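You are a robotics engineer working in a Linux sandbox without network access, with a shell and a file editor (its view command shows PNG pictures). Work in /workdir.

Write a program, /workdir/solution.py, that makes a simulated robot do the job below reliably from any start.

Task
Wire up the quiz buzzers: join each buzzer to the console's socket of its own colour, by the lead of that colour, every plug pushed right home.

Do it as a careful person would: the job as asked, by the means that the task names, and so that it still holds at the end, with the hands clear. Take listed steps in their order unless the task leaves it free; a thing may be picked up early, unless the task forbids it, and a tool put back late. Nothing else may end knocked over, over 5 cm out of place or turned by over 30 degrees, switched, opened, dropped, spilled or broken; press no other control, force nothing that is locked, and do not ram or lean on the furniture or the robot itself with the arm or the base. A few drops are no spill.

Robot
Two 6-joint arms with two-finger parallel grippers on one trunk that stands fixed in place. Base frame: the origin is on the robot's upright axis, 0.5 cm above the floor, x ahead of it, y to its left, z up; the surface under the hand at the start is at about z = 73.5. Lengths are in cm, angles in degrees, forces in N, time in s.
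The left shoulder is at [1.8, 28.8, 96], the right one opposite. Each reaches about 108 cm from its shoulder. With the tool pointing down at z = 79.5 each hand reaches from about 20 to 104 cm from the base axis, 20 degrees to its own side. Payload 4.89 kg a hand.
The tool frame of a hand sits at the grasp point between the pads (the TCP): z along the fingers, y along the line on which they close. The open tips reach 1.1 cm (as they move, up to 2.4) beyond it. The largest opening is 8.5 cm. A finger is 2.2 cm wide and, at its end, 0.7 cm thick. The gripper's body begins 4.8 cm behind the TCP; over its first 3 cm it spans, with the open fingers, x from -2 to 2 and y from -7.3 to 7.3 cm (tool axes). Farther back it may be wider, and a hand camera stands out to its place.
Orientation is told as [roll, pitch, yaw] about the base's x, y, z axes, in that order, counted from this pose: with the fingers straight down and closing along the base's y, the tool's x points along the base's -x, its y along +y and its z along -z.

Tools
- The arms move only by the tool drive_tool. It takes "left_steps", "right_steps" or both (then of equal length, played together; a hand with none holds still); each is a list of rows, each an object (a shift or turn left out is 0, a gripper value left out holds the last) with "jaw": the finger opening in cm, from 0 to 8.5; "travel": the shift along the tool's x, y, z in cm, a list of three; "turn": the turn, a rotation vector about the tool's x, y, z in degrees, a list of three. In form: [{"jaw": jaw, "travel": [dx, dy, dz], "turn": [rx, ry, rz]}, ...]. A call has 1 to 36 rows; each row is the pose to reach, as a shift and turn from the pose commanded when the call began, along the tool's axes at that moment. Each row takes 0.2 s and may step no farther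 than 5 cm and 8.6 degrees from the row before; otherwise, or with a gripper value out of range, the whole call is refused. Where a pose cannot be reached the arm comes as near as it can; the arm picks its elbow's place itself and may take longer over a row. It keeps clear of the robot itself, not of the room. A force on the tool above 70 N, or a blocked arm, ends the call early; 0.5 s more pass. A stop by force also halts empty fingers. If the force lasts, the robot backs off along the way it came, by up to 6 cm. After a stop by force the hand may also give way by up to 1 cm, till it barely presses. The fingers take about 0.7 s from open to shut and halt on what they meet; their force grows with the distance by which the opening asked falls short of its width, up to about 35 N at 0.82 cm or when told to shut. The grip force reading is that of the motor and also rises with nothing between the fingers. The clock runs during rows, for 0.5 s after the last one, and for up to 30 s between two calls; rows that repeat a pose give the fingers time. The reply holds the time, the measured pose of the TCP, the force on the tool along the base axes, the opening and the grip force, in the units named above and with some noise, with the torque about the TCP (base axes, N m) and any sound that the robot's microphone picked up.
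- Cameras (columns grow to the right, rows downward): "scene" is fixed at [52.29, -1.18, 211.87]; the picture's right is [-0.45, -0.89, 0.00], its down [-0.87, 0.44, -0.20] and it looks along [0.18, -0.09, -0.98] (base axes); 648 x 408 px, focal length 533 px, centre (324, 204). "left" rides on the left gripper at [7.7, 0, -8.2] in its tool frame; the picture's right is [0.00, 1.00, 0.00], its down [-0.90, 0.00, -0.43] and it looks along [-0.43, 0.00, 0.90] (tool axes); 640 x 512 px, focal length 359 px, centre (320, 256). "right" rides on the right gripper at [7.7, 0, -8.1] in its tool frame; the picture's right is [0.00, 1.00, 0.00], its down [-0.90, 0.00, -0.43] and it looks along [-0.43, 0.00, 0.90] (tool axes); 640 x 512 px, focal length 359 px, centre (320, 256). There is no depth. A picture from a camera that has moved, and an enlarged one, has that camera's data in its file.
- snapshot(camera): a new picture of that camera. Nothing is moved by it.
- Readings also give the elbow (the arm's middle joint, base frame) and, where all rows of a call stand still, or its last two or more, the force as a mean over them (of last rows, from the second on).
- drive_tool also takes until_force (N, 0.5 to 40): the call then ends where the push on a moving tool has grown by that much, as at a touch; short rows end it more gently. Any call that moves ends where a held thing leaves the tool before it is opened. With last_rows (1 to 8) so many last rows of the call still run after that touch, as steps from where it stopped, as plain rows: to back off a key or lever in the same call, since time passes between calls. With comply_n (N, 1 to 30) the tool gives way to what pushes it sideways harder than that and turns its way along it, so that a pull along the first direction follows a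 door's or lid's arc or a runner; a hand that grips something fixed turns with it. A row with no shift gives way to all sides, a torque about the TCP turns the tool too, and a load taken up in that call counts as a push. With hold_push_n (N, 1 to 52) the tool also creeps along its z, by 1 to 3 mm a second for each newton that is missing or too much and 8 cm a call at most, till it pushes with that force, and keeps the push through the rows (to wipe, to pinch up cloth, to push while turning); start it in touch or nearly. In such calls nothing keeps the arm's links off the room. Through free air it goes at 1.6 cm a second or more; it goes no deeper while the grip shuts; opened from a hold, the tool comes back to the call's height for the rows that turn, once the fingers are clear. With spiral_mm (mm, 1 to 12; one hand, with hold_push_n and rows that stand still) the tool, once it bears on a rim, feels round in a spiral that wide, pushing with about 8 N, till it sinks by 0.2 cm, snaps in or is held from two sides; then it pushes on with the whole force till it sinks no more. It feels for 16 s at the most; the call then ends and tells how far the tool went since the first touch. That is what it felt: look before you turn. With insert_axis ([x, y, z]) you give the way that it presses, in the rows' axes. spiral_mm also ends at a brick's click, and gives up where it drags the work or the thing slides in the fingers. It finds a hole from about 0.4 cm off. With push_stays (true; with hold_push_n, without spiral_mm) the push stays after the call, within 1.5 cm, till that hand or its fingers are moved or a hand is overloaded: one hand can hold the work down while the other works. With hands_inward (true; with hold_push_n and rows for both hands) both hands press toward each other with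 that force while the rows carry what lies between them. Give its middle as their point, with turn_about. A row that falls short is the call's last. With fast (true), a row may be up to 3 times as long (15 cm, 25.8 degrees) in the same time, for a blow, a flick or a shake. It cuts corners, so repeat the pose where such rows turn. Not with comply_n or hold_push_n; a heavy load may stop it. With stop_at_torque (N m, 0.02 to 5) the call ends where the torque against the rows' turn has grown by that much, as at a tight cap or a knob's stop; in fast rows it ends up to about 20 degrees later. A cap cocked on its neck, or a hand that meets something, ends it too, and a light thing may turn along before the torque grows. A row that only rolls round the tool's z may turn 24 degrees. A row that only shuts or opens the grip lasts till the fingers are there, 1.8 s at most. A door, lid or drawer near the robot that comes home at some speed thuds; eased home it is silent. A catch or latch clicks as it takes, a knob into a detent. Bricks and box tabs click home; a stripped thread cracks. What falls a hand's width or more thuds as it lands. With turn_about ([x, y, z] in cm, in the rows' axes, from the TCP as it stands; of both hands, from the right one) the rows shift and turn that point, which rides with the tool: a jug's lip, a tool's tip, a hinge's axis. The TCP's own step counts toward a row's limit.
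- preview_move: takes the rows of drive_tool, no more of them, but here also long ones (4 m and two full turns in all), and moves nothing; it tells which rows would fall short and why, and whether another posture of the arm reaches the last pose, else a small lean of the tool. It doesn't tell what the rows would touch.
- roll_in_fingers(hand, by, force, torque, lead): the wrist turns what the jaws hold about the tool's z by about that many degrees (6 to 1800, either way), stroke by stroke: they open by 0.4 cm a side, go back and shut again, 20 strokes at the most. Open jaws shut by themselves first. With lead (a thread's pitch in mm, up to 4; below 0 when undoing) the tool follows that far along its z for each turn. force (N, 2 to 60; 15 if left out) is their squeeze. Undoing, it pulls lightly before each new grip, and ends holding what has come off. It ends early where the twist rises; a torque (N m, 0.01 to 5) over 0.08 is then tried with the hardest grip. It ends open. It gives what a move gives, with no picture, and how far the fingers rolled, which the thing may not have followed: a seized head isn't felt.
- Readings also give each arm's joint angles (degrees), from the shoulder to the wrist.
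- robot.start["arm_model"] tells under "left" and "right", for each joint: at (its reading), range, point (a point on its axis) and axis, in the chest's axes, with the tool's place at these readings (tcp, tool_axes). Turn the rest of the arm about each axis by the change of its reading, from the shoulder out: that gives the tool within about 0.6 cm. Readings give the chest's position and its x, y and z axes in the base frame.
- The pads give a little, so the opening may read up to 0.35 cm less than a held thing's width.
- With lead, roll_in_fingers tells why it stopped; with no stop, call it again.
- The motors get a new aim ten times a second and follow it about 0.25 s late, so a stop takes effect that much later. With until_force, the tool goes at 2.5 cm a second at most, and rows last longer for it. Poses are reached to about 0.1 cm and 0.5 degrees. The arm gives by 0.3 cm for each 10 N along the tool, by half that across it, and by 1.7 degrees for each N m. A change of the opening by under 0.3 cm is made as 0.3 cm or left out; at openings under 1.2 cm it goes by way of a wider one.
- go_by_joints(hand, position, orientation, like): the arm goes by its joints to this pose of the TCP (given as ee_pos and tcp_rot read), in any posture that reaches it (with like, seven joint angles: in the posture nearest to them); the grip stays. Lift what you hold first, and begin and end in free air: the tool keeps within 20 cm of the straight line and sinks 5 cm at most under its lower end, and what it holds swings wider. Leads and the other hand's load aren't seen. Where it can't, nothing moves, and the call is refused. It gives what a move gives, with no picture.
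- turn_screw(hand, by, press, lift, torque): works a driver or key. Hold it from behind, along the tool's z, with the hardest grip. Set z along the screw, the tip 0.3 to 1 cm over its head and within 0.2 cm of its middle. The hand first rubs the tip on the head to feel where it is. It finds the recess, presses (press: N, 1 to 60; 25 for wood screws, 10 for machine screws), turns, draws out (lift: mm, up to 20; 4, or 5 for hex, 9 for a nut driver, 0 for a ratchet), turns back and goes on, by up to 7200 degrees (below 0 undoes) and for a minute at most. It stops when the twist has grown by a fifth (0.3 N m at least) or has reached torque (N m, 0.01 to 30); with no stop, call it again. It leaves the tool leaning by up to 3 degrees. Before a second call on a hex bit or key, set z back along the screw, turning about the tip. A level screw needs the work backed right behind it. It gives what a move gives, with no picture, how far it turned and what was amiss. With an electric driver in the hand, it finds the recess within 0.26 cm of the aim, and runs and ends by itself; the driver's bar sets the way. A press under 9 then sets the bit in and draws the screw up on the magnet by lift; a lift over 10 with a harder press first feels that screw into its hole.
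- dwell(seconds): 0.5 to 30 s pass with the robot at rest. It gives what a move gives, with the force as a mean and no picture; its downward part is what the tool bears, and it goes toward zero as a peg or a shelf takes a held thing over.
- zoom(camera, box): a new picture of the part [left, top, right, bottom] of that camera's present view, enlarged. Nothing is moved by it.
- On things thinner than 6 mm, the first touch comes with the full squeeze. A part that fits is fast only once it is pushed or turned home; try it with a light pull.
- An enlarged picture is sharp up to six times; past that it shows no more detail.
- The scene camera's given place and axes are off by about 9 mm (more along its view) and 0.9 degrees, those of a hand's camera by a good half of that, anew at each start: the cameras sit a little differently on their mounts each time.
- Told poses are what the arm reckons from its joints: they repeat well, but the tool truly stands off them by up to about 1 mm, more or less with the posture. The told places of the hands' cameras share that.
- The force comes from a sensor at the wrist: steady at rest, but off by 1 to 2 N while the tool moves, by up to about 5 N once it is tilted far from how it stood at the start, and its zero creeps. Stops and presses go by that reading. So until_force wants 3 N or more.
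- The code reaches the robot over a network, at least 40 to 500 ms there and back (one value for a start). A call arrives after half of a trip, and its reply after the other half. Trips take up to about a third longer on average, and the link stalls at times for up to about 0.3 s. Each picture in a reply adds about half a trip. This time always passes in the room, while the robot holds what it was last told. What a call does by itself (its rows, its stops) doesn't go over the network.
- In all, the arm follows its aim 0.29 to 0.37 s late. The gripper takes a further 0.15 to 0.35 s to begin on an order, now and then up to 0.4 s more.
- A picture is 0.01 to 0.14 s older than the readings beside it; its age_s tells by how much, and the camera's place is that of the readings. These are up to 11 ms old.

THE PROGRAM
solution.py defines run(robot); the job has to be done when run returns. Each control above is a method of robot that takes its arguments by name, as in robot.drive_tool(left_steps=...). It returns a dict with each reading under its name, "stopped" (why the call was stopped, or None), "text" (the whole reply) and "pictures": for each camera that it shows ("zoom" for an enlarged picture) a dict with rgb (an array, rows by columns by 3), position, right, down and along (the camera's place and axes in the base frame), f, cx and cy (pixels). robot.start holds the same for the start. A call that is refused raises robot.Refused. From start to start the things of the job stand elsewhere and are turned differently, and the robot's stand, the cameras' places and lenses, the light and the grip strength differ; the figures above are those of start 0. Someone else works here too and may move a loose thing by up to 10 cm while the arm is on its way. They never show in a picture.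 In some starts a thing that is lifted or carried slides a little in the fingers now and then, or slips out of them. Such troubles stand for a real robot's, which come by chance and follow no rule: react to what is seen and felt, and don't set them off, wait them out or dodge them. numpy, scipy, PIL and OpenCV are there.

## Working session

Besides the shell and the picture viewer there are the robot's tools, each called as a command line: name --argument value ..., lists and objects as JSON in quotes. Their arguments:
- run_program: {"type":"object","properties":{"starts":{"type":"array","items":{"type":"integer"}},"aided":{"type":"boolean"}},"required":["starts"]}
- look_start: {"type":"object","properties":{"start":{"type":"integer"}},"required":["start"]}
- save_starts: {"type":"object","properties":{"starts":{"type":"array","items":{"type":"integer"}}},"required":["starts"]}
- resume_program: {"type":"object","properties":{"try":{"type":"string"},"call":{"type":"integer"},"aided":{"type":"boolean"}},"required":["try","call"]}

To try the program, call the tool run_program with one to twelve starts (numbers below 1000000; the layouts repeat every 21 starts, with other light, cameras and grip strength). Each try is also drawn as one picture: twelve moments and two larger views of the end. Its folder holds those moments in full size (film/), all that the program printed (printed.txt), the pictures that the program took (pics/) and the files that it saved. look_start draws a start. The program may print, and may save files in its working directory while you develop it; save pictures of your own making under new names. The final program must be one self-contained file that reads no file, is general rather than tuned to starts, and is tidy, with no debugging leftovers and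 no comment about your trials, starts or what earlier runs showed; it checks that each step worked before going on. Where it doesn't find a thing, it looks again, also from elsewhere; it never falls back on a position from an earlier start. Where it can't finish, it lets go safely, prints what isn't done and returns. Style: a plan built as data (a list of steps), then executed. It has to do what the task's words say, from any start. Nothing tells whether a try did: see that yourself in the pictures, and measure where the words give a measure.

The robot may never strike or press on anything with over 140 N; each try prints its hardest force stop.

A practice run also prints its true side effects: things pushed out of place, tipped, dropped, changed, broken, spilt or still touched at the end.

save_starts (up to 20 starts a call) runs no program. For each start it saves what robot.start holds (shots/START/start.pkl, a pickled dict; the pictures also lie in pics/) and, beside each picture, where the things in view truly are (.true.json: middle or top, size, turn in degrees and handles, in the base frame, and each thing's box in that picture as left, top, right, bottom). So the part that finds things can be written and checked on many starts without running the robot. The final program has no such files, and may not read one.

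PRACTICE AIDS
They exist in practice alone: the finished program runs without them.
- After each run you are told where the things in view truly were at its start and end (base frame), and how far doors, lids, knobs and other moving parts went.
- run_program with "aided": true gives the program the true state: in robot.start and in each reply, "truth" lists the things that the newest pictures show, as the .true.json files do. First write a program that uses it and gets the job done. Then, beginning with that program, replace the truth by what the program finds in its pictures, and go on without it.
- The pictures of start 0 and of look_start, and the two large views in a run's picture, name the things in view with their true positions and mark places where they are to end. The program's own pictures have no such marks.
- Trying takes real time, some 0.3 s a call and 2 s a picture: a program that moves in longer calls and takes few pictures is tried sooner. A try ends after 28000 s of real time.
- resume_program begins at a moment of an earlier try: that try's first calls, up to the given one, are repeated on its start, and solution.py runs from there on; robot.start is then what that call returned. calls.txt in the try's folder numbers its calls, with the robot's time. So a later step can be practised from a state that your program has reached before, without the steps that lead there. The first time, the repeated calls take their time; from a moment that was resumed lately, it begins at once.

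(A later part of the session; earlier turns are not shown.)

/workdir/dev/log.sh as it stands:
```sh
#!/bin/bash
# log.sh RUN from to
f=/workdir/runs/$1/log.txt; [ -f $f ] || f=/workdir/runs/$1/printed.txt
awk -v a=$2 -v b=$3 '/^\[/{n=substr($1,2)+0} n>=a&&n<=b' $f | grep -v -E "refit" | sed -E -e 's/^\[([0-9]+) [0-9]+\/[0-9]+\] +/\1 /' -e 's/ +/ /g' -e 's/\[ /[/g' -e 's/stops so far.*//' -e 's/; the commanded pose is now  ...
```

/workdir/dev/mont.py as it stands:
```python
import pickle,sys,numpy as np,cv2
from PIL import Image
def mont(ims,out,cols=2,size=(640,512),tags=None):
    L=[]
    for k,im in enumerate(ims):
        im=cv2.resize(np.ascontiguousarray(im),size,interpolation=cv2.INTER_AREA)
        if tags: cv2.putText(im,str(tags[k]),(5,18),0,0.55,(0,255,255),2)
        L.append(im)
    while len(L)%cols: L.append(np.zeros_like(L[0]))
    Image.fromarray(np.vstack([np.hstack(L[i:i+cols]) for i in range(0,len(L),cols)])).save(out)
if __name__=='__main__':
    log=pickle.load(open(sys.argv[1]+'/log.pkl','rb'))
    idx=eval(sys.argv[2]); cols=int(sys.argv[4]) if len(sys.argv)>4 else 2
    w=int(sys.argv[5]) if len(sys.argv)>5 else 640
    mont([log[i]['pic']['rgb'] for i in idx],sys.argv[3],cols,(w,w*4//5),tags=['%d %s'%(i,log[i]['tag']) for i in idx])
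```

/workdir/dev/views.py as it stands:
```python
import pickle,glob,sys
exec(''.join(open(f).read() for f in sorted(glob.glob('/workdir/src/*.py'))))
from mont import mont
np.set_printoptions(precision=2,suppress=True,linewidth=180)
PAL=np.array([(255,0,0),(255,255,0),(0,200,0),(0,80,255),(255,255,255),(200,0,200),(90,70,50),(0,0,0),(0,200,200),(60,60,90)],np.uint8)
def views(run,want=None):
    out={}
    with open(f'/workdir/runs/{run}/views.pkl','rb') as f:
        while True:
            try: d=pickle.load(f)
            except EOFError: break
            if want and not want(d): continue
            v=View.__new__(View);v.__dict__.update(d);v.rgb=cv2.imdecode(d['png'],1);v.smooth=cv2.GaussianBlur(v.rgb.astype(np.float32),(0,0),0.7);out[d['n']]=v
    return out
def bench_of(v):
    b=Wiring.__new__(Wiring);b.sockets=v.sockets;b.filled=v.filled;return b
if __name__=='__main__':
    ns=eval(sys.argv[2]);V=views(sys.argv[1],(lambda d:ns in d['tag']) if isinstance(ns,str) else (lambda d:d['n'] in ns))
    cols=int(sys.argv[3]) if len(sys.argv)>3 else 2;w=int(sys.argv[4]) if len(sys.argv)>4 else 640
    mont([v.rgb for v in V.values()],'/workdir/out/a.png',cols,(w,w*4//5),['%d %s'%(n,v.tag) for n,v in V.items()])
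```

View /workdir/out/a.png

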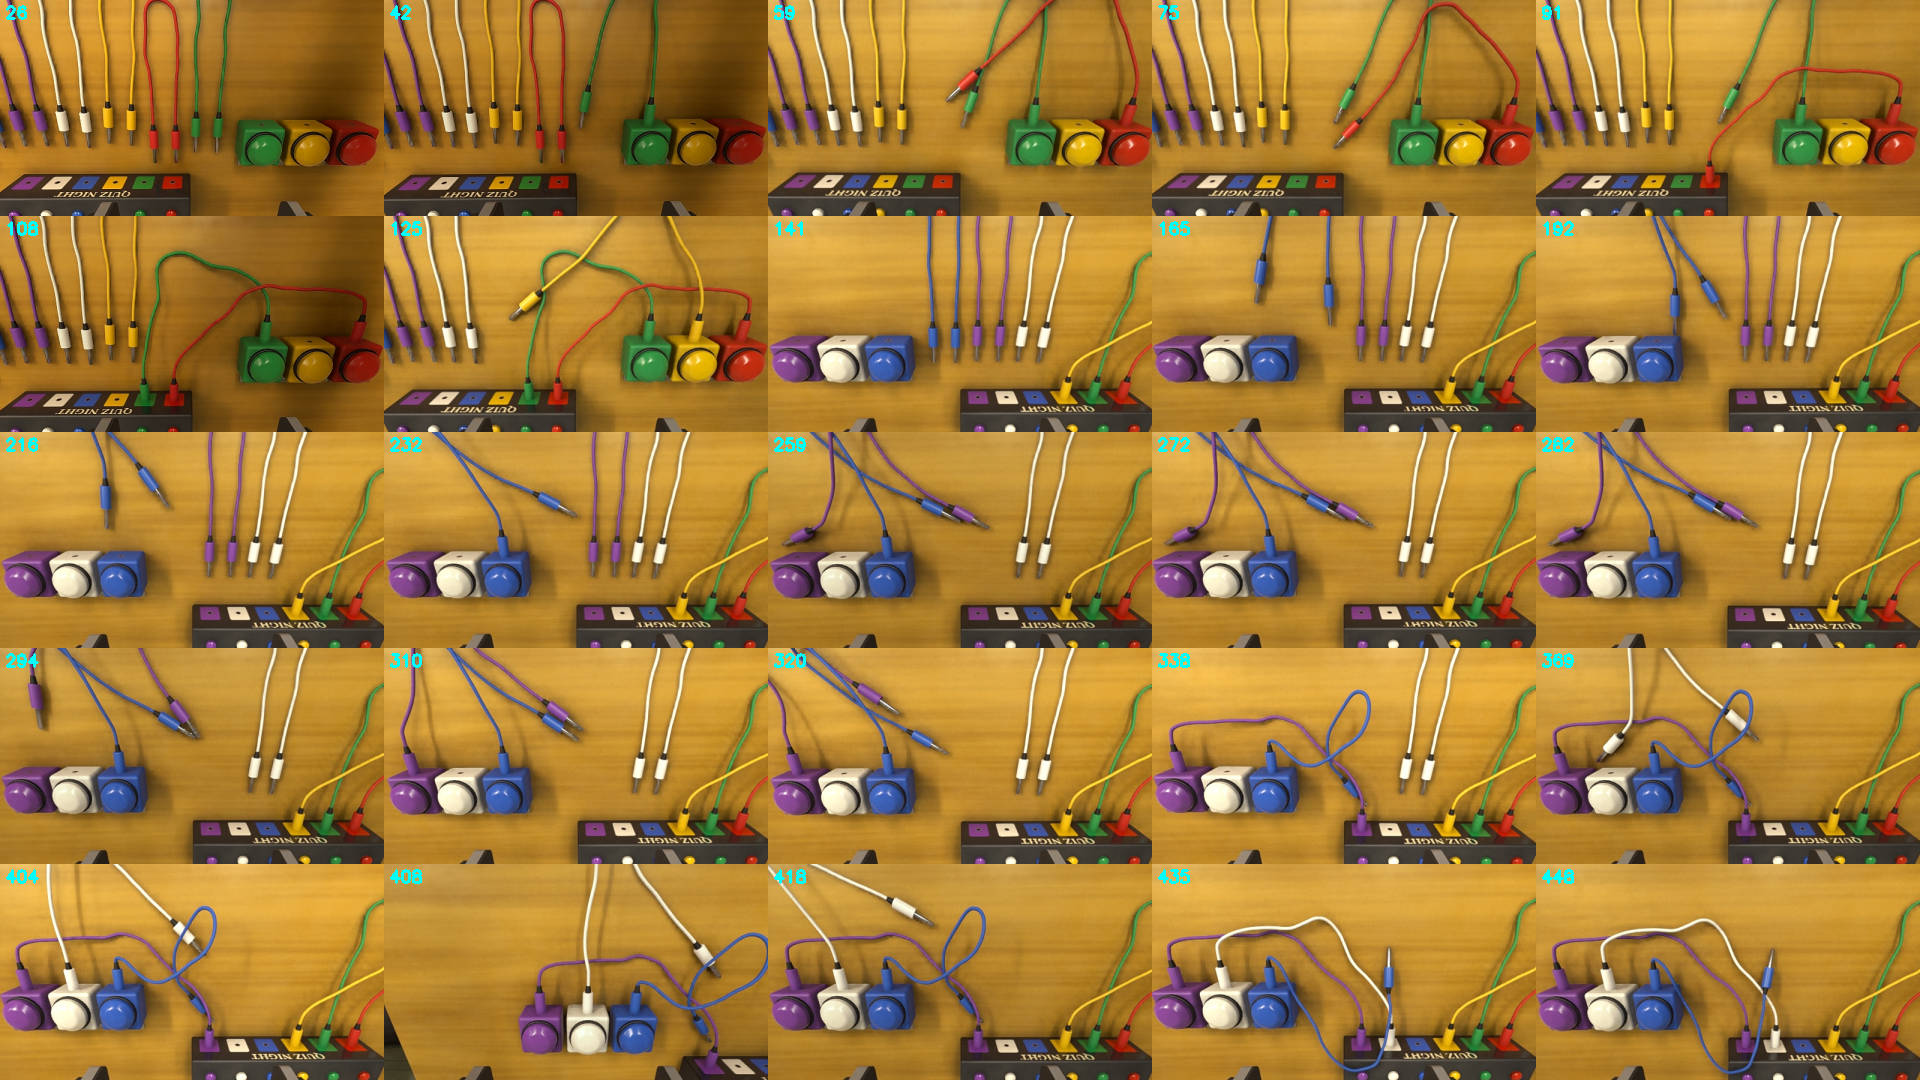

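View /workdir/out/b.png

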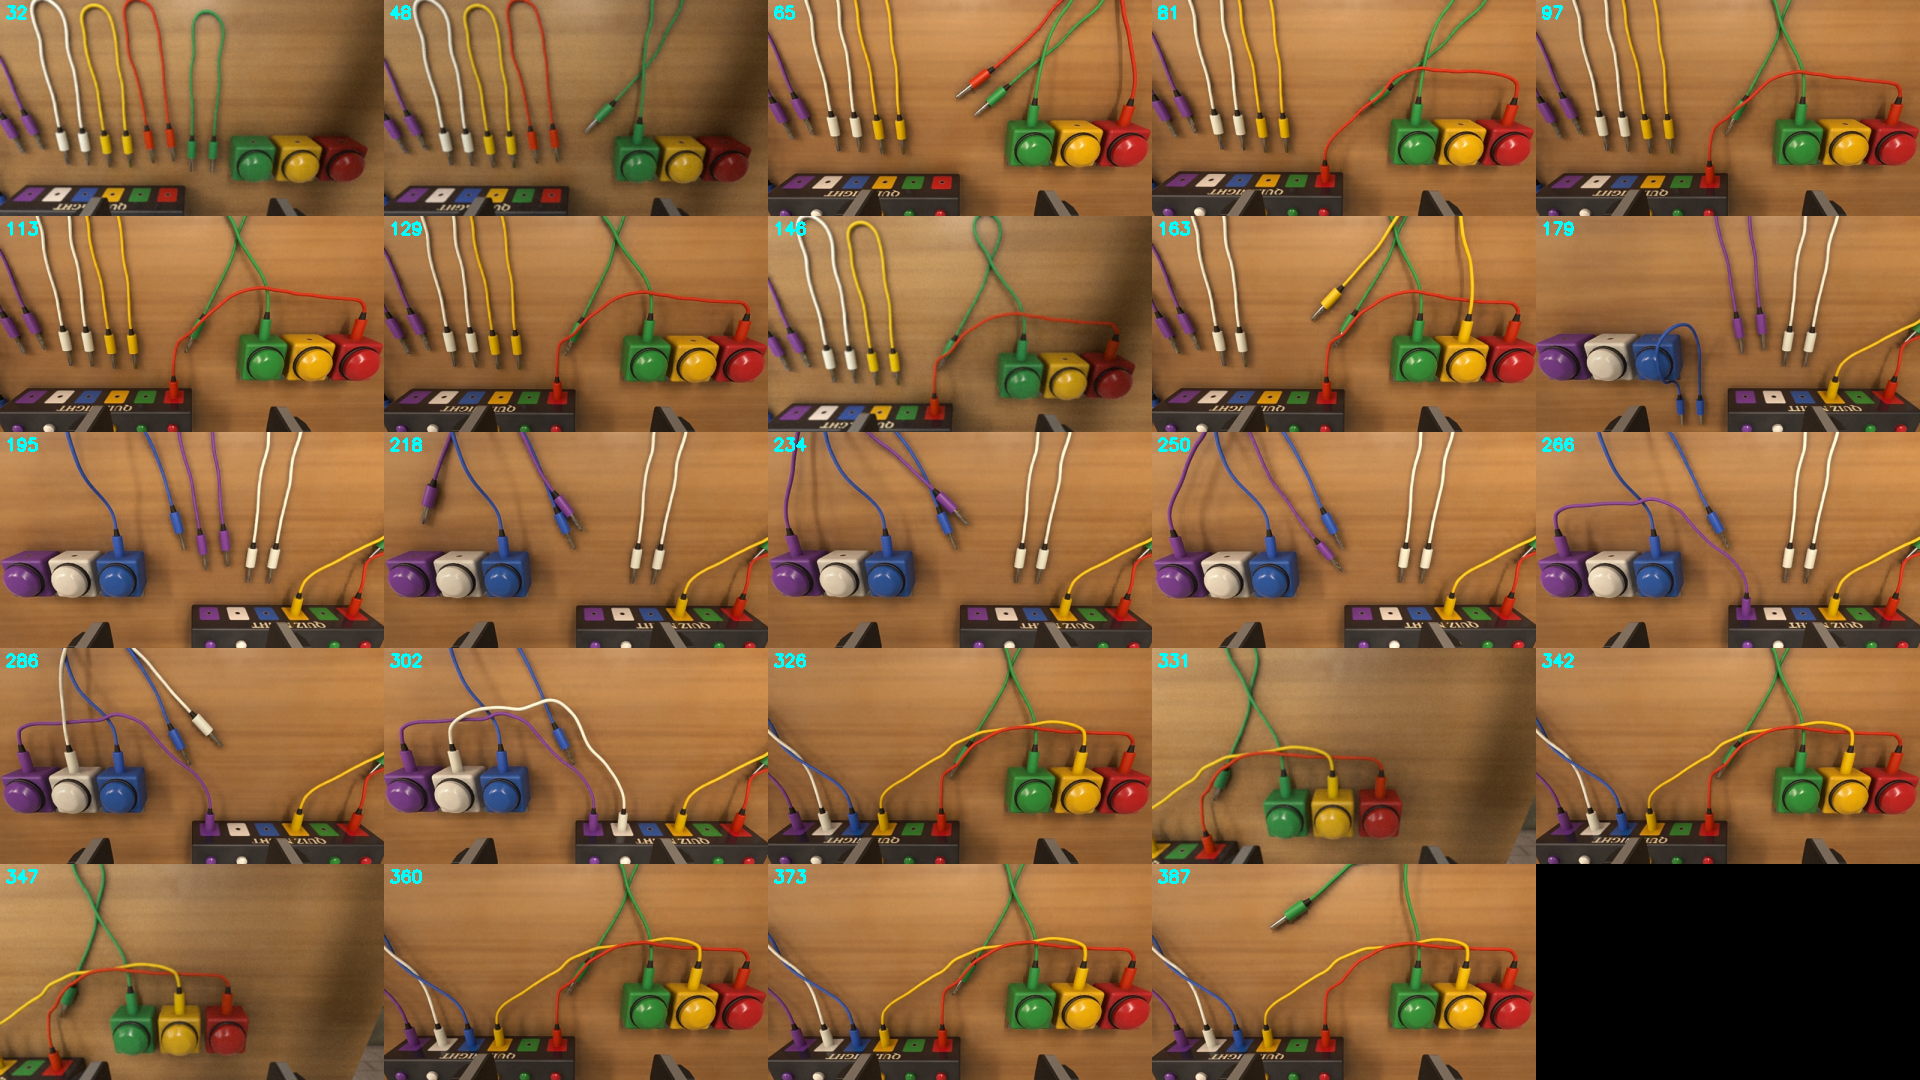

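View /workdir/out/c.png

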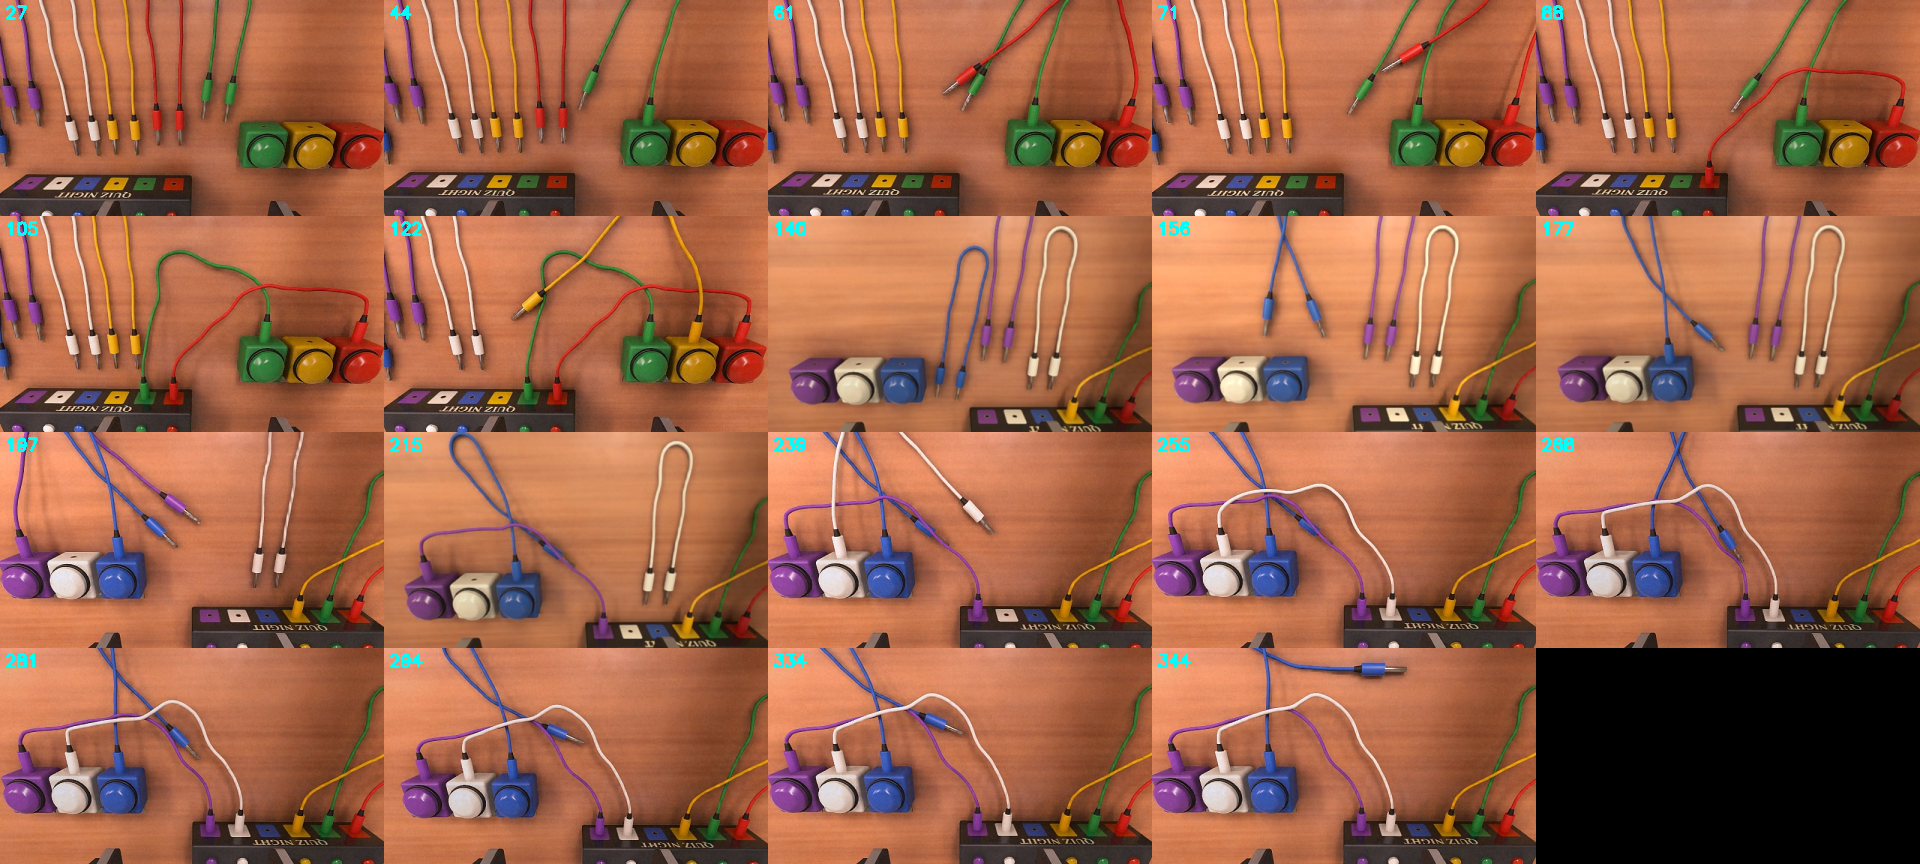

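```bash
cd /workdir; dev/log.sh 009_start7 143 157 200 | grep -v -E "look|plug_gap"; echo; dev/log.sh 009_start7 167 180 200| grep -v -E "look|plug_gap"; echo;  dev/log.sh 009_start7 196 206 200| grep -v -E "look|plug_gap"; echo; dev/log.sh 009_start7 236 246 200| grep -v -E "look|plug_gap"; for s in 0 1 4 7; do grep -B14 "plug has slid" runs/009_start$s/printed.txt | grep -E "look aim" ; done
```

```text
143 best_grasp (buzzer, blue) right [-9.68 -19.26 0.7 0. -1.65] behind 0.0 tc 0.0 (True, -0.3, 18, 0, 2.2, 0) cost -0.1
144 r 5 [-12.21 -19.22 7.51] [-0.2 -18.1 -1.6] F [0.5 0.4 0. ] w 2.15 
146 r 11 {until: 4} [-10.68 -19.36 2.81] [0.4 -18. -1.8] F [-0. 0.6 0.4] w 2.15 
147 r 1 [-10.59 -19.27 2.81] [0.4 -18. -1.8] F [0.5 0.3 0.9] w 1.45 
148 r 18 {until: 7} [-16.64 -25.69 5.31] [0.1 -18. -0.2] F [0.5 0.3 0. ] w 1.45 
149 aim (buzzer, blue) [0. -0.02 0. ] [-15.48 -25.66 3.31 -7.08 0.36] bite 2.10
150 r 4 {until: 7} [-15.7 -25.61 5.31] [-0.4 -11.1 -0.1] F [0.2 0.4 0. ] w 1.45 
151 r 10 {hold_: 40, spira: 4} [-14.24 -25.31 5.04] [-2.7 -10.3 -0.1] F [-5.6 -2. 0.1] w 1.45 went: [0.74, 0.1, -0.25]
152 r 5 [-16.33 -25.26 5.17] [-2.6 -11. 0. ] F [0.5 0.1 0.2] w 1.45 
154 r 7 {until: 7} [-19.59 -26.11 5.19] [-0.1 11.2 1. ] F [-0.4 -0.1 -0.9] w 1.45 stopped in row 7 : FORCE
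connect buzzer blue - the lead was caught on its way
155 r 5 {until: 4} [-19.5 -26.14 4.63] [-0.1 11.1 1. ] F [-0.9 -0.3 -0.4] w 1.45 stopped in row 3 : FORCE
156 r 1 [-19.51 -26.13 4.64] [-0.1 11.1 1. ] F [-0.7 -0.1 -0.2] w 2.28 
157 r 3 [-18. -26.09 12.52] [-0.1 11.1 1. ] F [-0.8 -0.3 0.4] w 2.28 
157 === connect (buzzer, blue)

167 best_grasp (buzzer, blue) right [-19.12 -26.58 0.7 0. -19.09] behind 0.0 tc 0.0 (True, -0.3, 18, 0, 2.2, 0) cost 0.1
168 r 6 [-21.48 -25.78 7.51] [-0.3 -17.8 -19. ] F [0.2 0.2 0.6] w 2.24 
170 r 11 {until: 4} [-19.97 -26.23 2.92] [0.2 -18.1 -19.1] F [-0.2 0.1 0.5] w 2.24 
171 r 1 [-19.95 -26.24 2.91] [0.1 -18.1 -19.1] F [-0.2 0.3 0.6] w 1.45 
172 r 11 {until: 7} [-16.62 -25.6 5.37] [0.1 -18.2 0. ] F [0.3 0.3 0.5] w 1.45 
173 aim (buzzer, blue) [0. 0. -0.] [-15.36 -25.59 3.28 -7.04 -0.3 ] bite 1.50
174 r 4 {until: 7} [-15.77 -25.56 5.37] [0.1 -11. 0.5] F [-0. 0.2 0.3] w 1.45 
175 r 10 {hold_: 40, spira: 4} [-11.02 -25.1 7.01] [0.4 -0.6 0.1] F [-4.6 0.8 4.2] w 1.39 stopped in row 10 : SANK went: [4.0, -0.32, 1.67]
176 r 10 {hold_: 52, spira: 4} [-9.98 -24.89 8.29] [-4.3 9. -4.6] F [-7.9 -0.5 3.7] w 1.39 stopped in row 10 : SANK went: [1.08, 0.02, 1.27]
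177 r 1 [-9.99 -24.89 8.29] [-4.3 9. -4.5] F [-1.3 0.2 0.2] w 2.21 
178 r 3 [-8.67 -24.45 16.09] [-4.3 8.8 -4.5] F [-1.5 0.3 0.7] w 2.21 
179 r 4 [-12.36 -25.75 15.57] [0.3 -15.3 0. ] F [-0. 0.5 0.4] w 8.51 

197 r 11 {until: 4} [-15.63 -22.77 2.86] [-0.1 -17.7 -7.2] F [0.1 0.4 0.7] w 2.15 
198 r 1 [-15.63 -22.76 2.88] [-0.1 -17.7 -7.2] F [-0.2 0.5 0.6] w 1.45 
199 r 10 {until: 7} [-16.69 -25.6 5.28] [0.1 -18. 0.3] F [-0.4 0.5 -0.1] w 1.45 
200 aim (buzzer, blue) [0. -0.02 0. ] [-15.34 -25.57 3.21 -7.58 0.07] bite 1.45
201 r 4 {until: 7} [-15.85 -25.63 5.42] [0.1 -10.9 0.2] F [-0.6 0.5 0.2] w 1.45 
202 r 10 {hold_: 40, spira: 4} [-14.1 -25.31 5.4 ] [-2.1 -10.1 0.6] F [-3.1 0.9 -1. ] w 1.45 went: [1.04, 0.12, -0.01]
203 r 6 [-16.59 -25.23 5.43] [-2.2 -10.5 0.6] F [0.1 0.7 0.5] w 1.45 
205 r 10 {until: 7} [-19.4 -28.14 5.59] [0.3 -3.6 2.6] F [-0.9 0.3 0.2] w 1.39 stopped in row 9 : FORCE
connect buzzer blue - the lead was caught on its way
206 r 6 {until: 4} [-19.38 -28.11 5.28] [0.3 -3.6 2.6] F [-0.7 -0. 0.4] w 1.39 stopped in row 3 : FORCE

237 r 11 {until: 4} [-10.88 -12.22 2.89] [-0.1 -17.8 -0.3] F [-0.3 0.4 0.1] w 2.21 
238 r 1 [-10.87 -12.23 2.9 ] [0.2 -17.5 -0.4] F [-0.3 0.8 0.5] w 1.45 
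239 r 30 {until: 7} [-16.7 -39.15 5.42] [-0.1 -17.8 -0.4] F [-0. 0.6 0.4] w 1.45 
240 aim (buzzer, purple) [0. 0.01 0.02] [-15.57 -39.14 3.37 -6.96 -0.37] bite 1.85
241 r 3 {until: 7} [-15.66 -39.21 5.35] [-0.4 -10.9 0.2] F [-1. 0.8 0. ] w 1.45 
242 r 10 {hold_: 40, spira: 4} [-11.02 -38.85 6.97] [-1.3 -0.5 0. ] F [-1.8 0.3 2.5] w 1.39 stopped in row 10 : SANK went: [3.95, -0.45, 1.6]
243 r 10 {hold_: 52, spira: 4} [-10.1 -39.05 8.15] [-4.4 10.7 1. ] F [-6.8 1.1 3.5] w 1.39 stopped in row 10 : SANK went: [0.86, -0.38, 1.21]
244 r 1 [-10.12 -39.05 8.15] [-4.4 10.7 1. ] F [-1. 0.5 0.2] w 2.21 
245 r 3 [-8.57 -38.4 15.86] [-4.4 10.1 1. ] F [-1.5 0.1 -0.6] w 2.21 
246 r 4 [-12.38 -39.33 15.72] [-0. -14.9 -0.5] F [-0.9 1. 0.4] w 8.51 
[84 193/326]    look aim<g
[151 354/644]    look aim<g
[207 474/812]    look aim<g
[245 552/963]    look aim<g
[70 161/242]    look aim<g
```

```bash
cd /workdir; for x in "7 149" "7 173" "7 240" "0 84" "1 151" "4 207" "4 245" "7 70"; do set -- $x; echo $x; grep -E "^\[$2 .*refit" runs/009_start$1/printed.txt | sed -E 's/^.*refit//;s/ +/ /g' | tr '\n' ' '; echo; done; cd dev; python3 - <<'EOF'
from views import *
ims=[];tags=[]
for s,ns in ((7,(149,153,173,240,70)),(0,(84,)),(1,(151,)),(4,(207,))):
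    V=views('009_start%d'%s,lambda d:d['n'] in ns)
    ims+=[v.rgb for v in V.values()];tags+=[(s,n) for n in V]
mont(ims,'/workdir/out/a.png',4,(480,384),tags)
EOF
```

```text
7 149
 [ 0.25 0.03 0.07 -7.07 0.51] 0.56  [ 0.73 0.02 0.05 -0.04 0.2 ] 0.57  [-0.67 0.02 -0.08 -0.62 0.21] 0.57  [ 0.2 0.03 -0.4 -6.91 0.55] 0.56  [ 0.28 0.03 -0.01 4.83 0.54] 0.56  [ -0. 0.02 0. -12.29 0.18] 0.57 
7 173
 [ 0.34 0.01 0.04 -6.93 -0.36] 0.57  [ 1.09 0.02 0.07 -6.72 -0.32] 0.57  [-0.42 0.01 0.01 -7.06 -0.36] 0.57  [ 0.3 0.02 -0.43 -6.79 -0.35] 0.57  [ 0.34 0.01 -0.03 5.07 -0.35] 0.57  [ 0.04 0.02 0. -12.05 -0.39] 0.57 
7 240
 [ 0.19 0.02 0.1 -6.96 0.01] 0.61  [ 0.94 0.02 0.13 -6.77 0.02] 0.61  [-0.6 0.02 0.09 -6.97 -0.02] 0.61  [ 0.15 0.02 -0.38 -6.82 -0.03] 0.61  [ 0.2 0.02 0.06 5.08 -0.03] 0.61  [ -0. 0.02 0.01 -12.66 -0.12] 0.59 
0 84
 [ 0.34 -0.08 -0.07 -2.71 -1.59] 0.63  [ 1.1 -0.08 -0.02 -2.5 -1.56] 0.62  [-0.4 -0.08 -0.11 -3.09 -1.43] 0.62  [ 0.13 -0.09 -0.38 -1.71 -1.44] 0.61  [ 0.31 -0.08 -0.12 9.36 -1.58] 0.63  [ 0.22 -0.09 0.08 -14.14 -1.57] 0.62 
1 151
 [ 0.03 -0.03 0.06 -0.97 -0.42] 0.62  [ 0.76 -0.03 0.11 -0.76 -0.4 ] 0.62  [-0.75 -0.03 0.05 -1.04 -0.44] 0.62  [ 0. -0. -0.25 -5.33 0.36] 0.59  [ 0.24 -0.02 0.08 5.86 0.11] 0.58  [ -0.04 -0.03 0.09 -12.81 -0.42] 0.62 
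4 207
 [-0.12 -0.04 -0.15 -5.94 -1.11] 0.40  [ 0.64 -0.04 -0.12 -5.77 -1.15] 0.40  [ 0.37 -0.02 -0.04 -9.01 0.36] 0.38  [ 0.35 -0.04 0.16 -5.45 0.53] 0.38  [-0.13 -0.04 -0.16 5.88 -1.12] 0.40  [-0.09 -0.03 0.01 0.72 -0.83] 0.42 
4 245
 [ 0.46 -0.05 -0.04 -8.69 2.02] 0.53  [ 0.88 -0.07 -0.01 -1.27 1.06] 0.51  [-0.5 -0.07 -0.17 -1.94 1.14] 0.51  [ 0.09 -0.07 -0.3 -7.85 0.82] 0.49  [ 0.3 -0.07 0. 3.43 0.83] 0.49  [-0.13 -0.06 -0.01 -9.61 1.25] 0.48 
7 70
 [-0.26 0.06 0.04 -1.74 -0.59] 0.53  [ 0.58 0.05 0.02 -1.96 -1.16] 0.54  [-0.62 0.02 -0.27 -3.41 -1.11] 0.54  [ 0. 0.05 -0.43 -9.13 -0.48] 0.57  [ 0.13 0.05 -0.04 2.36 -0.46] 0.57  [ -0.17 -0.01 -0.05 -14.44 -2.24] 0.55 
```

View /workdir/out/a.png

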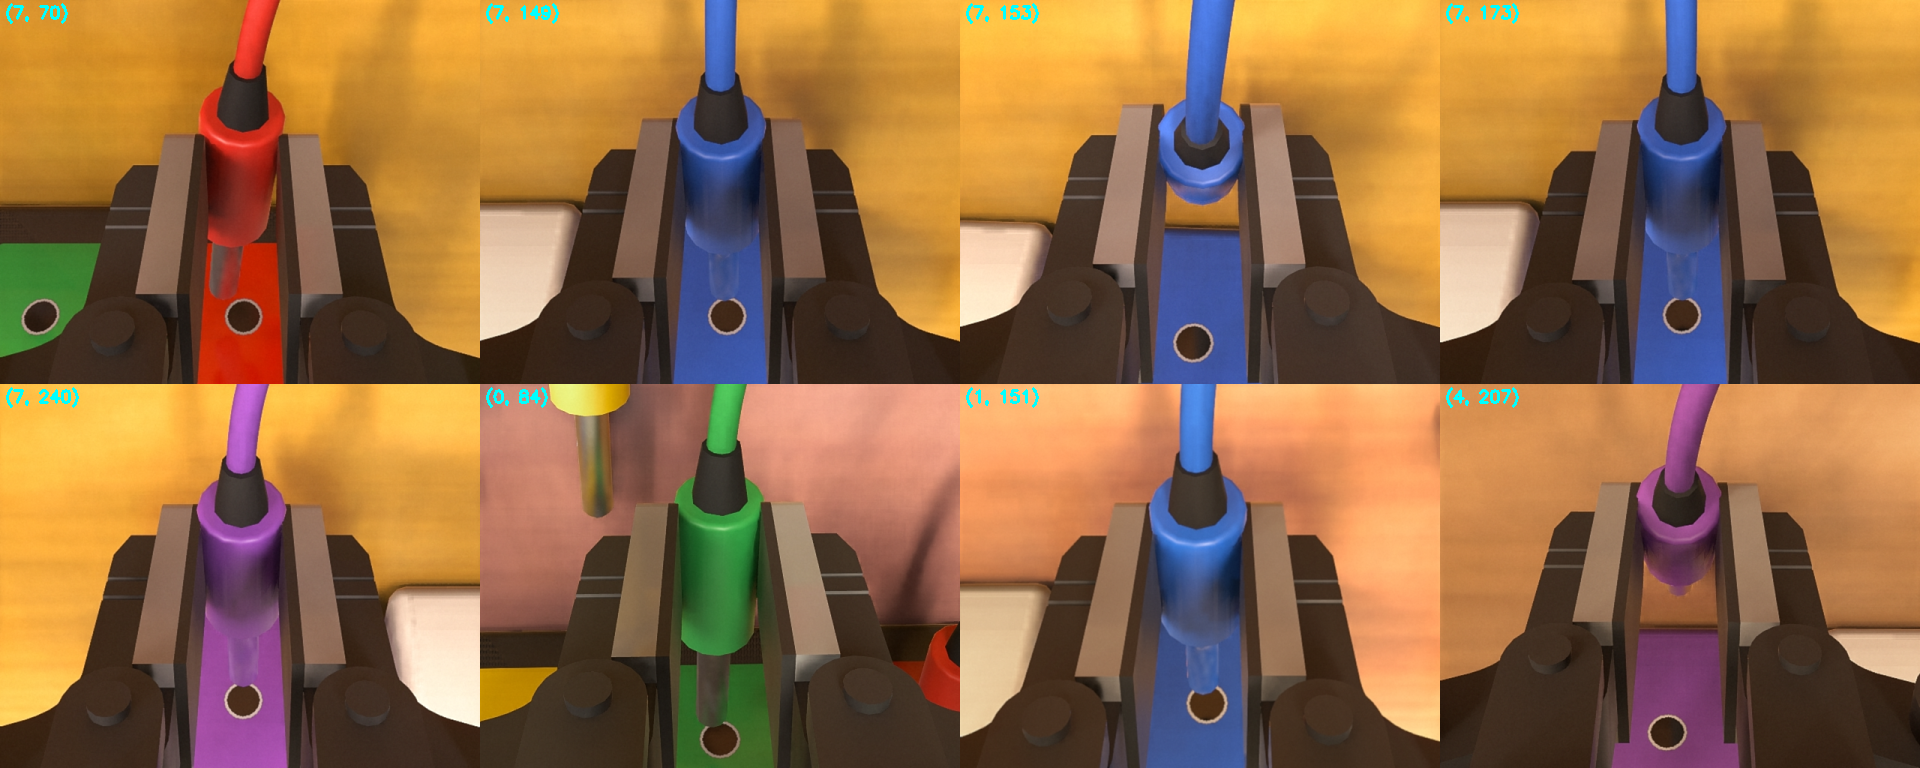

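```bash
cd /workdir; dev/log.sh 009_start4 197 206 180 | grep -v -E "look"; echo; dev/log.sh 009_start4 389 407 180| grep -v -E "look"; echo; dev/log.sh 009_start4 236 244 180| grep -v -E "look"; echo; for s in 0 1 4 7; do dev/log.sh 009_start$s 0 999 | grep hold_ | sed -E 's/.*hold_: ([0-9]+).*went: /\1/' | tr '\n' ';'; echo; done;  for s in 0 1 4 7; do grep plug_gap runs/009_start$s/printed.txt | awk '{if($NF=="None")printf "N ";else printf "%.2f ", $NF}'; echo; done
```

```text
197 best_grasp (buzzer, purple) right [-11.14 -13.38 0.7 -0. 10.35] behind 0.0 tc 0.0 (True, -0.3, 18, 0, 2.2, 0) cost -0.2
198 r 5 [-13.62 -13.87 7.5 ] [0. -18. 10.2] F [0.1 -0.8 -0.8] w 2.23 
200 r 11 {until: 4} [-12.1 -13.56 2.84] [0. -18.1 10.7] F [0.1 -0.2 0.1] w 2.23 
201 r 1 [-12.1 -13.56 2.85] [-0.4 -17.7 10.8] F [-0. -0.3 -0.7] w 1.45 
202 r 32 {until: 7} [-16.65 -39.3 5.1 ] [0.3 -17.8 -0.2] F [-0.1 -0.4 -0.5] w 1.45 
203 aim (buzzer, purple) [0. 0.01 -0.01] [-15.32 -39.33 3.07 -9.65 0.69] bite 1.70
204 r 4 {until: 7} [-15.83 -39.12 5.37] [-0.2 -8.3 -0.7] F [-0.9 -0.8 -0.7] w 1.45 
205 r 10 {hold_: 40, spira: 4} [-14.38 -38.81 5.36] [-0.7 -7.6 -0.8] F [-5.6 -1.1 -0.7] w 1.4 went: [0.71, 0.14, -0.02]
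206 r 5 [-16.51 -38.78 5.45] [-0.6 -8.2 -0.7] F [0.1 -0.2 -0.8] w 1.4 

389 best_grasp (console, green) right [-20.41 8.35 0.7 0. -59.73] behind 0.0 tc 0.0 (True, 0.15, 18, 0, 2.2, 0) cost 0.9
390 r 11 [-21.44 10.16 7.53] [-0.5 -18.1 -59.5] F [-0.4 -0.8 -0.8] w 2.16 
392 r 11 {until: 4} [-20.66 8.83 2.79] [0. -17.9 -59.6] F [-0.8 -0.4 -0.5] w 2.16 
393 r 1 [-20.66 8.82 2.8 ] [0. -17.9 -59.6] F [-0.3 -0.4 -0.6] w 1.45 
394 r 8 {until: 7} [-22.49 11.81 3.31] [0. -17.9 -59.6] F [-0.4 -0.4 -0.7] w 1.45 
395 r 21 {until: 7} [-6.21 7.15 5.34] [0.4 -18.1 -0.2] F [-1.1 -0.5 -0.9] w 1.45 
396 aim (console, green) [0. 0. -0.01] [-5.67 7.1 3.21 -0.61 0.01] bite 1.50
397 r 3 {until: 7} [-5.34 7.2 5.27] [-0.3 -17.5 0. ] F [-0.7 -0.9 -0.9] w 1.45 
398 r 10 {hold_: 40, spira: 4} [-1.44 7.27 5.45] [-0.8 -7.9 0.1] F [-3.6 -0.8 2.4] w 1.45 stopped in row 10 : SANK went: [2.26, -0.6, 0.21]
399 r 10 {hold_: 52, spira: 4} [-1.26 7.31 5.57] [-0.6 -3.5 0. ] F [-5.1 -1.2 2.6] w 1.45 stopped in row 10 : SANK went: [0.18, -0.02, 0.11]
400 r 1 [-1.27 7.3 5.55] [-0.6 -3.5 0. ] F [-0.5 -0.3 -0.1] w 2.32 
401 r 2 [-1.63 7.41 13.43] [-0.6 -3.5 0. ] F [-0.8 -0.6 -1. ] w 2.32 
402 r 2 [-2.47 7.18 15.07] [0.1 -14.9 -0.1] F [-0.4 -0.7 -0.3] w 8.51 
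403 plug_gap green [0. 7.2 3.2] 1.0039281914980935
404 r 4 [-4.73 6.4 13.94] [-0.1 -18.1 25.2] F [-0.7 -1.1 -0.3] w 8.51 
405 plug_gap green [0. 7.2 3.2] 0.984952719733108
406 r 8 [-4.67 7.87 13.87] [0. -17.9 -25.2] F [-0.4 -1.7 -0.9] w 8.51 
407 plug_gap green [0. 7.2 3.2] 1.0131006858978986
connect console green - the plug is not home
407 === connect (buzzer, yellow)

236 best_grasp (console, purple) right [-17.26 -16.94 0.7 -0. 46.52] behind 0.0 tc 0.0 (True, -0.7, 18, 0, 2.2, 0) cost 5.0
237 r 10 [-19.26 -19.05 7.56] [-0. -18. 46.4] F [0.1 -0.6 0.1] w 2.23 
239 r 10 {until: 4} [-18.18 -18.02 3.18] [-0.1 -17. 46.4] F [-1. -0.1 0.7] w 2.23 stopped in row 10 : FORCE
240 r 1 [-18.17 -18.03 3.19] [-0.1 -17. 46.4] F [-1. 0. 0.5] w 3.24 
241 r 1 [-18.17 -18.03 3.2 ] [-0.1 -17. 46.4] F [-0.9 -0. 0.6] w 2.23 
242 r 1 {until: 4} [-18.2 -17.95 3.11] [-0.1 -17. 45.9] F [-0.4 -0.4 0.8] w 2.23 stopped in row 1 : FORCE
243 r 1 [-18.19 -17.96 3.14] [-0.2 -17. 46.4] F [-0.2 -0.7 0.7] w 1.4 
244 r 17 {until: 7} [-7.13 -12.13 5.49] [0.3 -18. -0.2] F [-0.1 -0.3 -0.5] w 1.4 

40[2.14, -0.49, -0.08] heard: snap;40[2.66, -0.58, -0.06] heard: snap;40[2.7, -0.57, -0.06] heard: snap;40[2.56, -0.54, -0.05] heard: snap;40[2.79, -0.61, -0.07] heard: snap;40[1.86, -0.33, -0.05] heard: snap;40[3.74, -0.93, 0.2] heard: snap;40[3.93, -0.62, 1.63];52[0.84, -0.48, 1.16];40[3.83, -0.91, 0.14] heard: snap;40[2.43, -0.47, 0.06] heard: snap;40[0.95, -0.14, 0.07];40[0.74, -0.59, 0.78];52[2.34, -0.45, 1.13];40[0.64, -0.14, -0.22];40[0.3, -0.53, -0.02];40[2.31, -0.51, 0.12] heard: snap;40[2.31, -0.49, 0.03] heard: snap;40[0.96, -0.17, 0.11] ;52[0.66, -0.11, 0.06] ;40[2.49, -0.55, -0.05] heard: snap ;
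40[2.78, 0.66, -0.08] heard: snap;40[2.87, 0.62, -0.04] heard: snap;40[2.2, 0.5, 0.08] heard: snap;40[2.7, 0.64, 0.03] heard: snap;40[2.75, 0.63, -0.06] heard: snap;40[2.92, 0.78, -0.14] heard: snap;40[2.53, 0.58, 0.15] heard: snap;40[2.97, 0.66, -0.04] heard: snap;40[2.61, 0.58, 0.04] heard: snap;40[0.11, 0.06, -0.02];40[3.42, 0.79, 0.18] heard: snap;40[2.75, 0.63, -0.07] heard: snap;40[2.71, 0.57, 0.04] heard: snap;
40[2.28, -0.63, 0.16] heard: snap;40[2.78, -0.72, -0.08] heard: snap;40[2.69, -0.67, -0.01] heard: snap;40[2.16, -0.56, -0.07] heard: snap;40[2.68, -0.66, -0.03] heard: snap;40[3.36, -0.89, -0.06] heard: snap;40[0.71, 0.14, -0.02];40[3.76, -0.98, -0.01] heard: snap;40[2.14, -0.55, -0.01] heard: snap;40[0.21, -0.15, 0.09];40[1.99, -0.5, 0.15] heard: snap;40[2.67, -0.69, -0.17] heard: snap;40[2.12, -0.53, -0.12] heard: snap;40[2.26, -0.6, 0.21];52[0.18, -0.02, 0.11];
40[2.87, -0.58, 0.0] heard: snap;40[2.28, -0.46, 0.01] heard: snap;40[2.48, -0.43, -0.07] heard: snap;40[2.03, -0.34, 0.03] heard: snap;40[2.79, -0.55, -0.09] heard: snap;40[2.35, -0.44, 0.06] heard: snap;40[0.74, 0.1, -0.25];40[4.0, -0.32, 1.67];52[1.08, 0.02, 1.27];40[1.04, 0.12, -0.01];40[2.82, -0.56, 0.28] heard: snap;40[3.95, -0.45, 1.6];52[0.86, -0.38, 1.21];40[3.78, -0.74, 0.09] heard: snap;40[2.82, -0.61, -0.03] heard: snap;40[1.07, -0.02, -0.06];40[3.1, -0.77, 1.73];52[-0.08, -0.55, 0.88];40[3.45, -0.64, 0.14];52[0.05, 0.02, 0.0];40[0.38, -0.1, 0.02] heard: snap;40[1.93, -0.53, -0.14];52[1.21, -0.23, 0.05] heard: snap;
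-0.10 -0.04 0.02 -0.02 -0.07 -0.02 0.00 N N N N N N 0.01 -0.06 N N N N N N N N N 0.02 0.01 -0.07 -0.04 0.00 -0.01 -0.04 -0.11 0.01 0.03 -0.03 -0.04 0.51 0.50 0.51 -0.12 -0.10 
0.01 -0.06 -0.05 -0.10 -0.09 -0.06 0.10 0.05 0.00 0.11 -0.03 -0.05 -0.04 0.05 0.00 -0.08 -0.06 0.14 0.07 0.18 0.08 -0.02 -0.07 
-0.09 -0.06 0.00 -0.07 -0.06 -0.01 N N N -0.01 0.02 -0.02 -0.04 -0.02 0.04 -0.04 0.04 1.00 0.98 1.01 -0.06 -0.03 0.02 -0.05 -0.00 -0.06 -0.04 -0.03 
-0.04 -0.02 0.01 0.01 -0.01 -0.11 N N N N N N N N N N N N -0.03 N N N N N N -0.05 N -0.05 N N N N N N 0.31 0.26 0.26 0.28 0.30 0.26 -0.07 0.06 -0.03 0.02 -0.00 0.01 -0.01 -0.10 0.02 -0.01 0.02 -0.03 0.09 
```

```bash
cd /workdir; dev/log.sh 009_start7 374 400 180 | grep -E "aim|hold|gap"; dev/log.sh 009_start7 420 433 180 | grep -E "aim|hold|gap"; dev/log.sh 009_start0 364 378 180 | grep -E "aim|hold|gap"; grep -E "plug_gap.* 0\.1[0-9]" runs/009_start1/printed.txt; cd dev; cat > pick.py <<'EOF'
from views import *
# pick.py cols width run:n,n run:n
ims=[];tags=[]
for a in sys.argv[3:]:
    r,ns=a.split(':');ns=eval('['+ns+']')
    V=views(r,lambda d:d['n'] in ns)
    ims+=[v.rgb for v in V.values()];tags+=['%s %d'%(r[9:],n) for n in V]
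w=int(sys.argv[2]);mont(ims,'/workdir/out/a.png',int(sys.argv[1]),(w,w*4//5),tags)
EOF
python3 pick.py 4 480 009_start4:245,396,403 009_start7:384,427 009_start0:365 009_start1:329,332
```

```text
377 look aim<g
377 aim (buzzer, white) [0. -0. 0.01] [-15.46 -32.32 3.27 -7.42 -0.44] bite 2.20
379 r 10 {hold_: 40, spira: 4} [-11.02 -32.43 5.36] [0.2 -0.9 0.1] F [-3.2 0.4 3.2] w 1.39 stopped in row 10 : SANK went: [3.45, -0.64, 0.14]
380 r 10 {hold_: 52, spira: 4} [-10.99 -32.4 5.37] [-0.2 0.2 0. ] F [-5.4 1.1 4.8] w 1.45 stopped in row 10 : SANK went: [0.05, 0.02, 0.0]
384 plug_gap white [-9.98 -32.39 3.2 ] 0.30514361004246027
386 plug_gap white [-9.98 -32.39 3.2 ] 0.2641624877386288
388 plug_gap white [-9.98 -32.39 3.2 ] 0.25887375710861527
390 plug_gap white [-9.98 -32.39 3.2 ] 0.27695324824491685
392 plug_gap white [-9.98 -32.39 3.2 ] 0.29915736020770645
394 plug_gap white [-9.98 -32.39 3.2 ] 0.26093400493042473
398 r 10 {hold_: 40, spira: 4} [-12.18 -32.44 5.07] [1. -19.2 -0.5] F [-2.7 0.8 3.2] w 1.39 stopped in row 10 : SANK went: [0.38, -0.1, 0.02] heard: snap
426 look aim<g
426 aim (console, white) [0. 0. 0.] [-5.54 -7.23 2.98 -1. -0.17] bite 1.25
428 r 10 {hold_: 40, spira: 4} [-2.64 -7.41 5.22] [3.5 -7.8 0.4] F [1. 0.3 1.1] w 1.45 stopped in row 10 : SANK went: [1.93, -0.53, -0.14]
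429 r 10 {hold_: 52, spira: 4} [-1.4 -7.38 5.3 ] [3.7 0.2 0.2] F [-8. -0.9 3.8] w 1.45 stopped in row 10 : SANK went: [1.21, -0.23, 0.05] heard: snap
433 plug_gap white [0. -7.2 3.2] 0.06470911323809991
365 plug_gap white [0. -7.2 3.2] 0.510378901671444
367 plug_gap white [0. -7.2 3.2] 0.5014132397035873
369 plug_gap white [0. -7.2 3.2] 0.5051917828852079
373 r 10 {hold_: 40, spira: 4} [-1.91 -7.17 5.11] [0.1 -11.4 -0.1] F [-4.1 -0.4 2.2] w 1.4 stopped in row 10 : SANK went: [0.96, -0.17, 0.11] 
374 r 10 {hold_: 52, spira: 4} [-1.23 -7.15 5.15] [-1. -3.5 0.2] F [-2.9 0.5 1.4] w 1.4 stopped in row 10 : SANK went: [0.66, -0.11, 0.06] 
378 plug_gap white [0. -7.2 3.2] -0.11509135062853448
[175 399/709]    plug_gap blue [-10.05 -25.61   3.2 ] 0.10197779578678912
[236 562/1033]    plug_gap white [-10.06 -32.43   3.2 ] 0.11191526666349283
[321 721/1401]    plug_gap blue [-10.05 -25.61   3.2 ] 0.14111181856843302
[326 730/1409]    plug_gap purple [  0.  -12.    3.2] 0.17567754995391316
```

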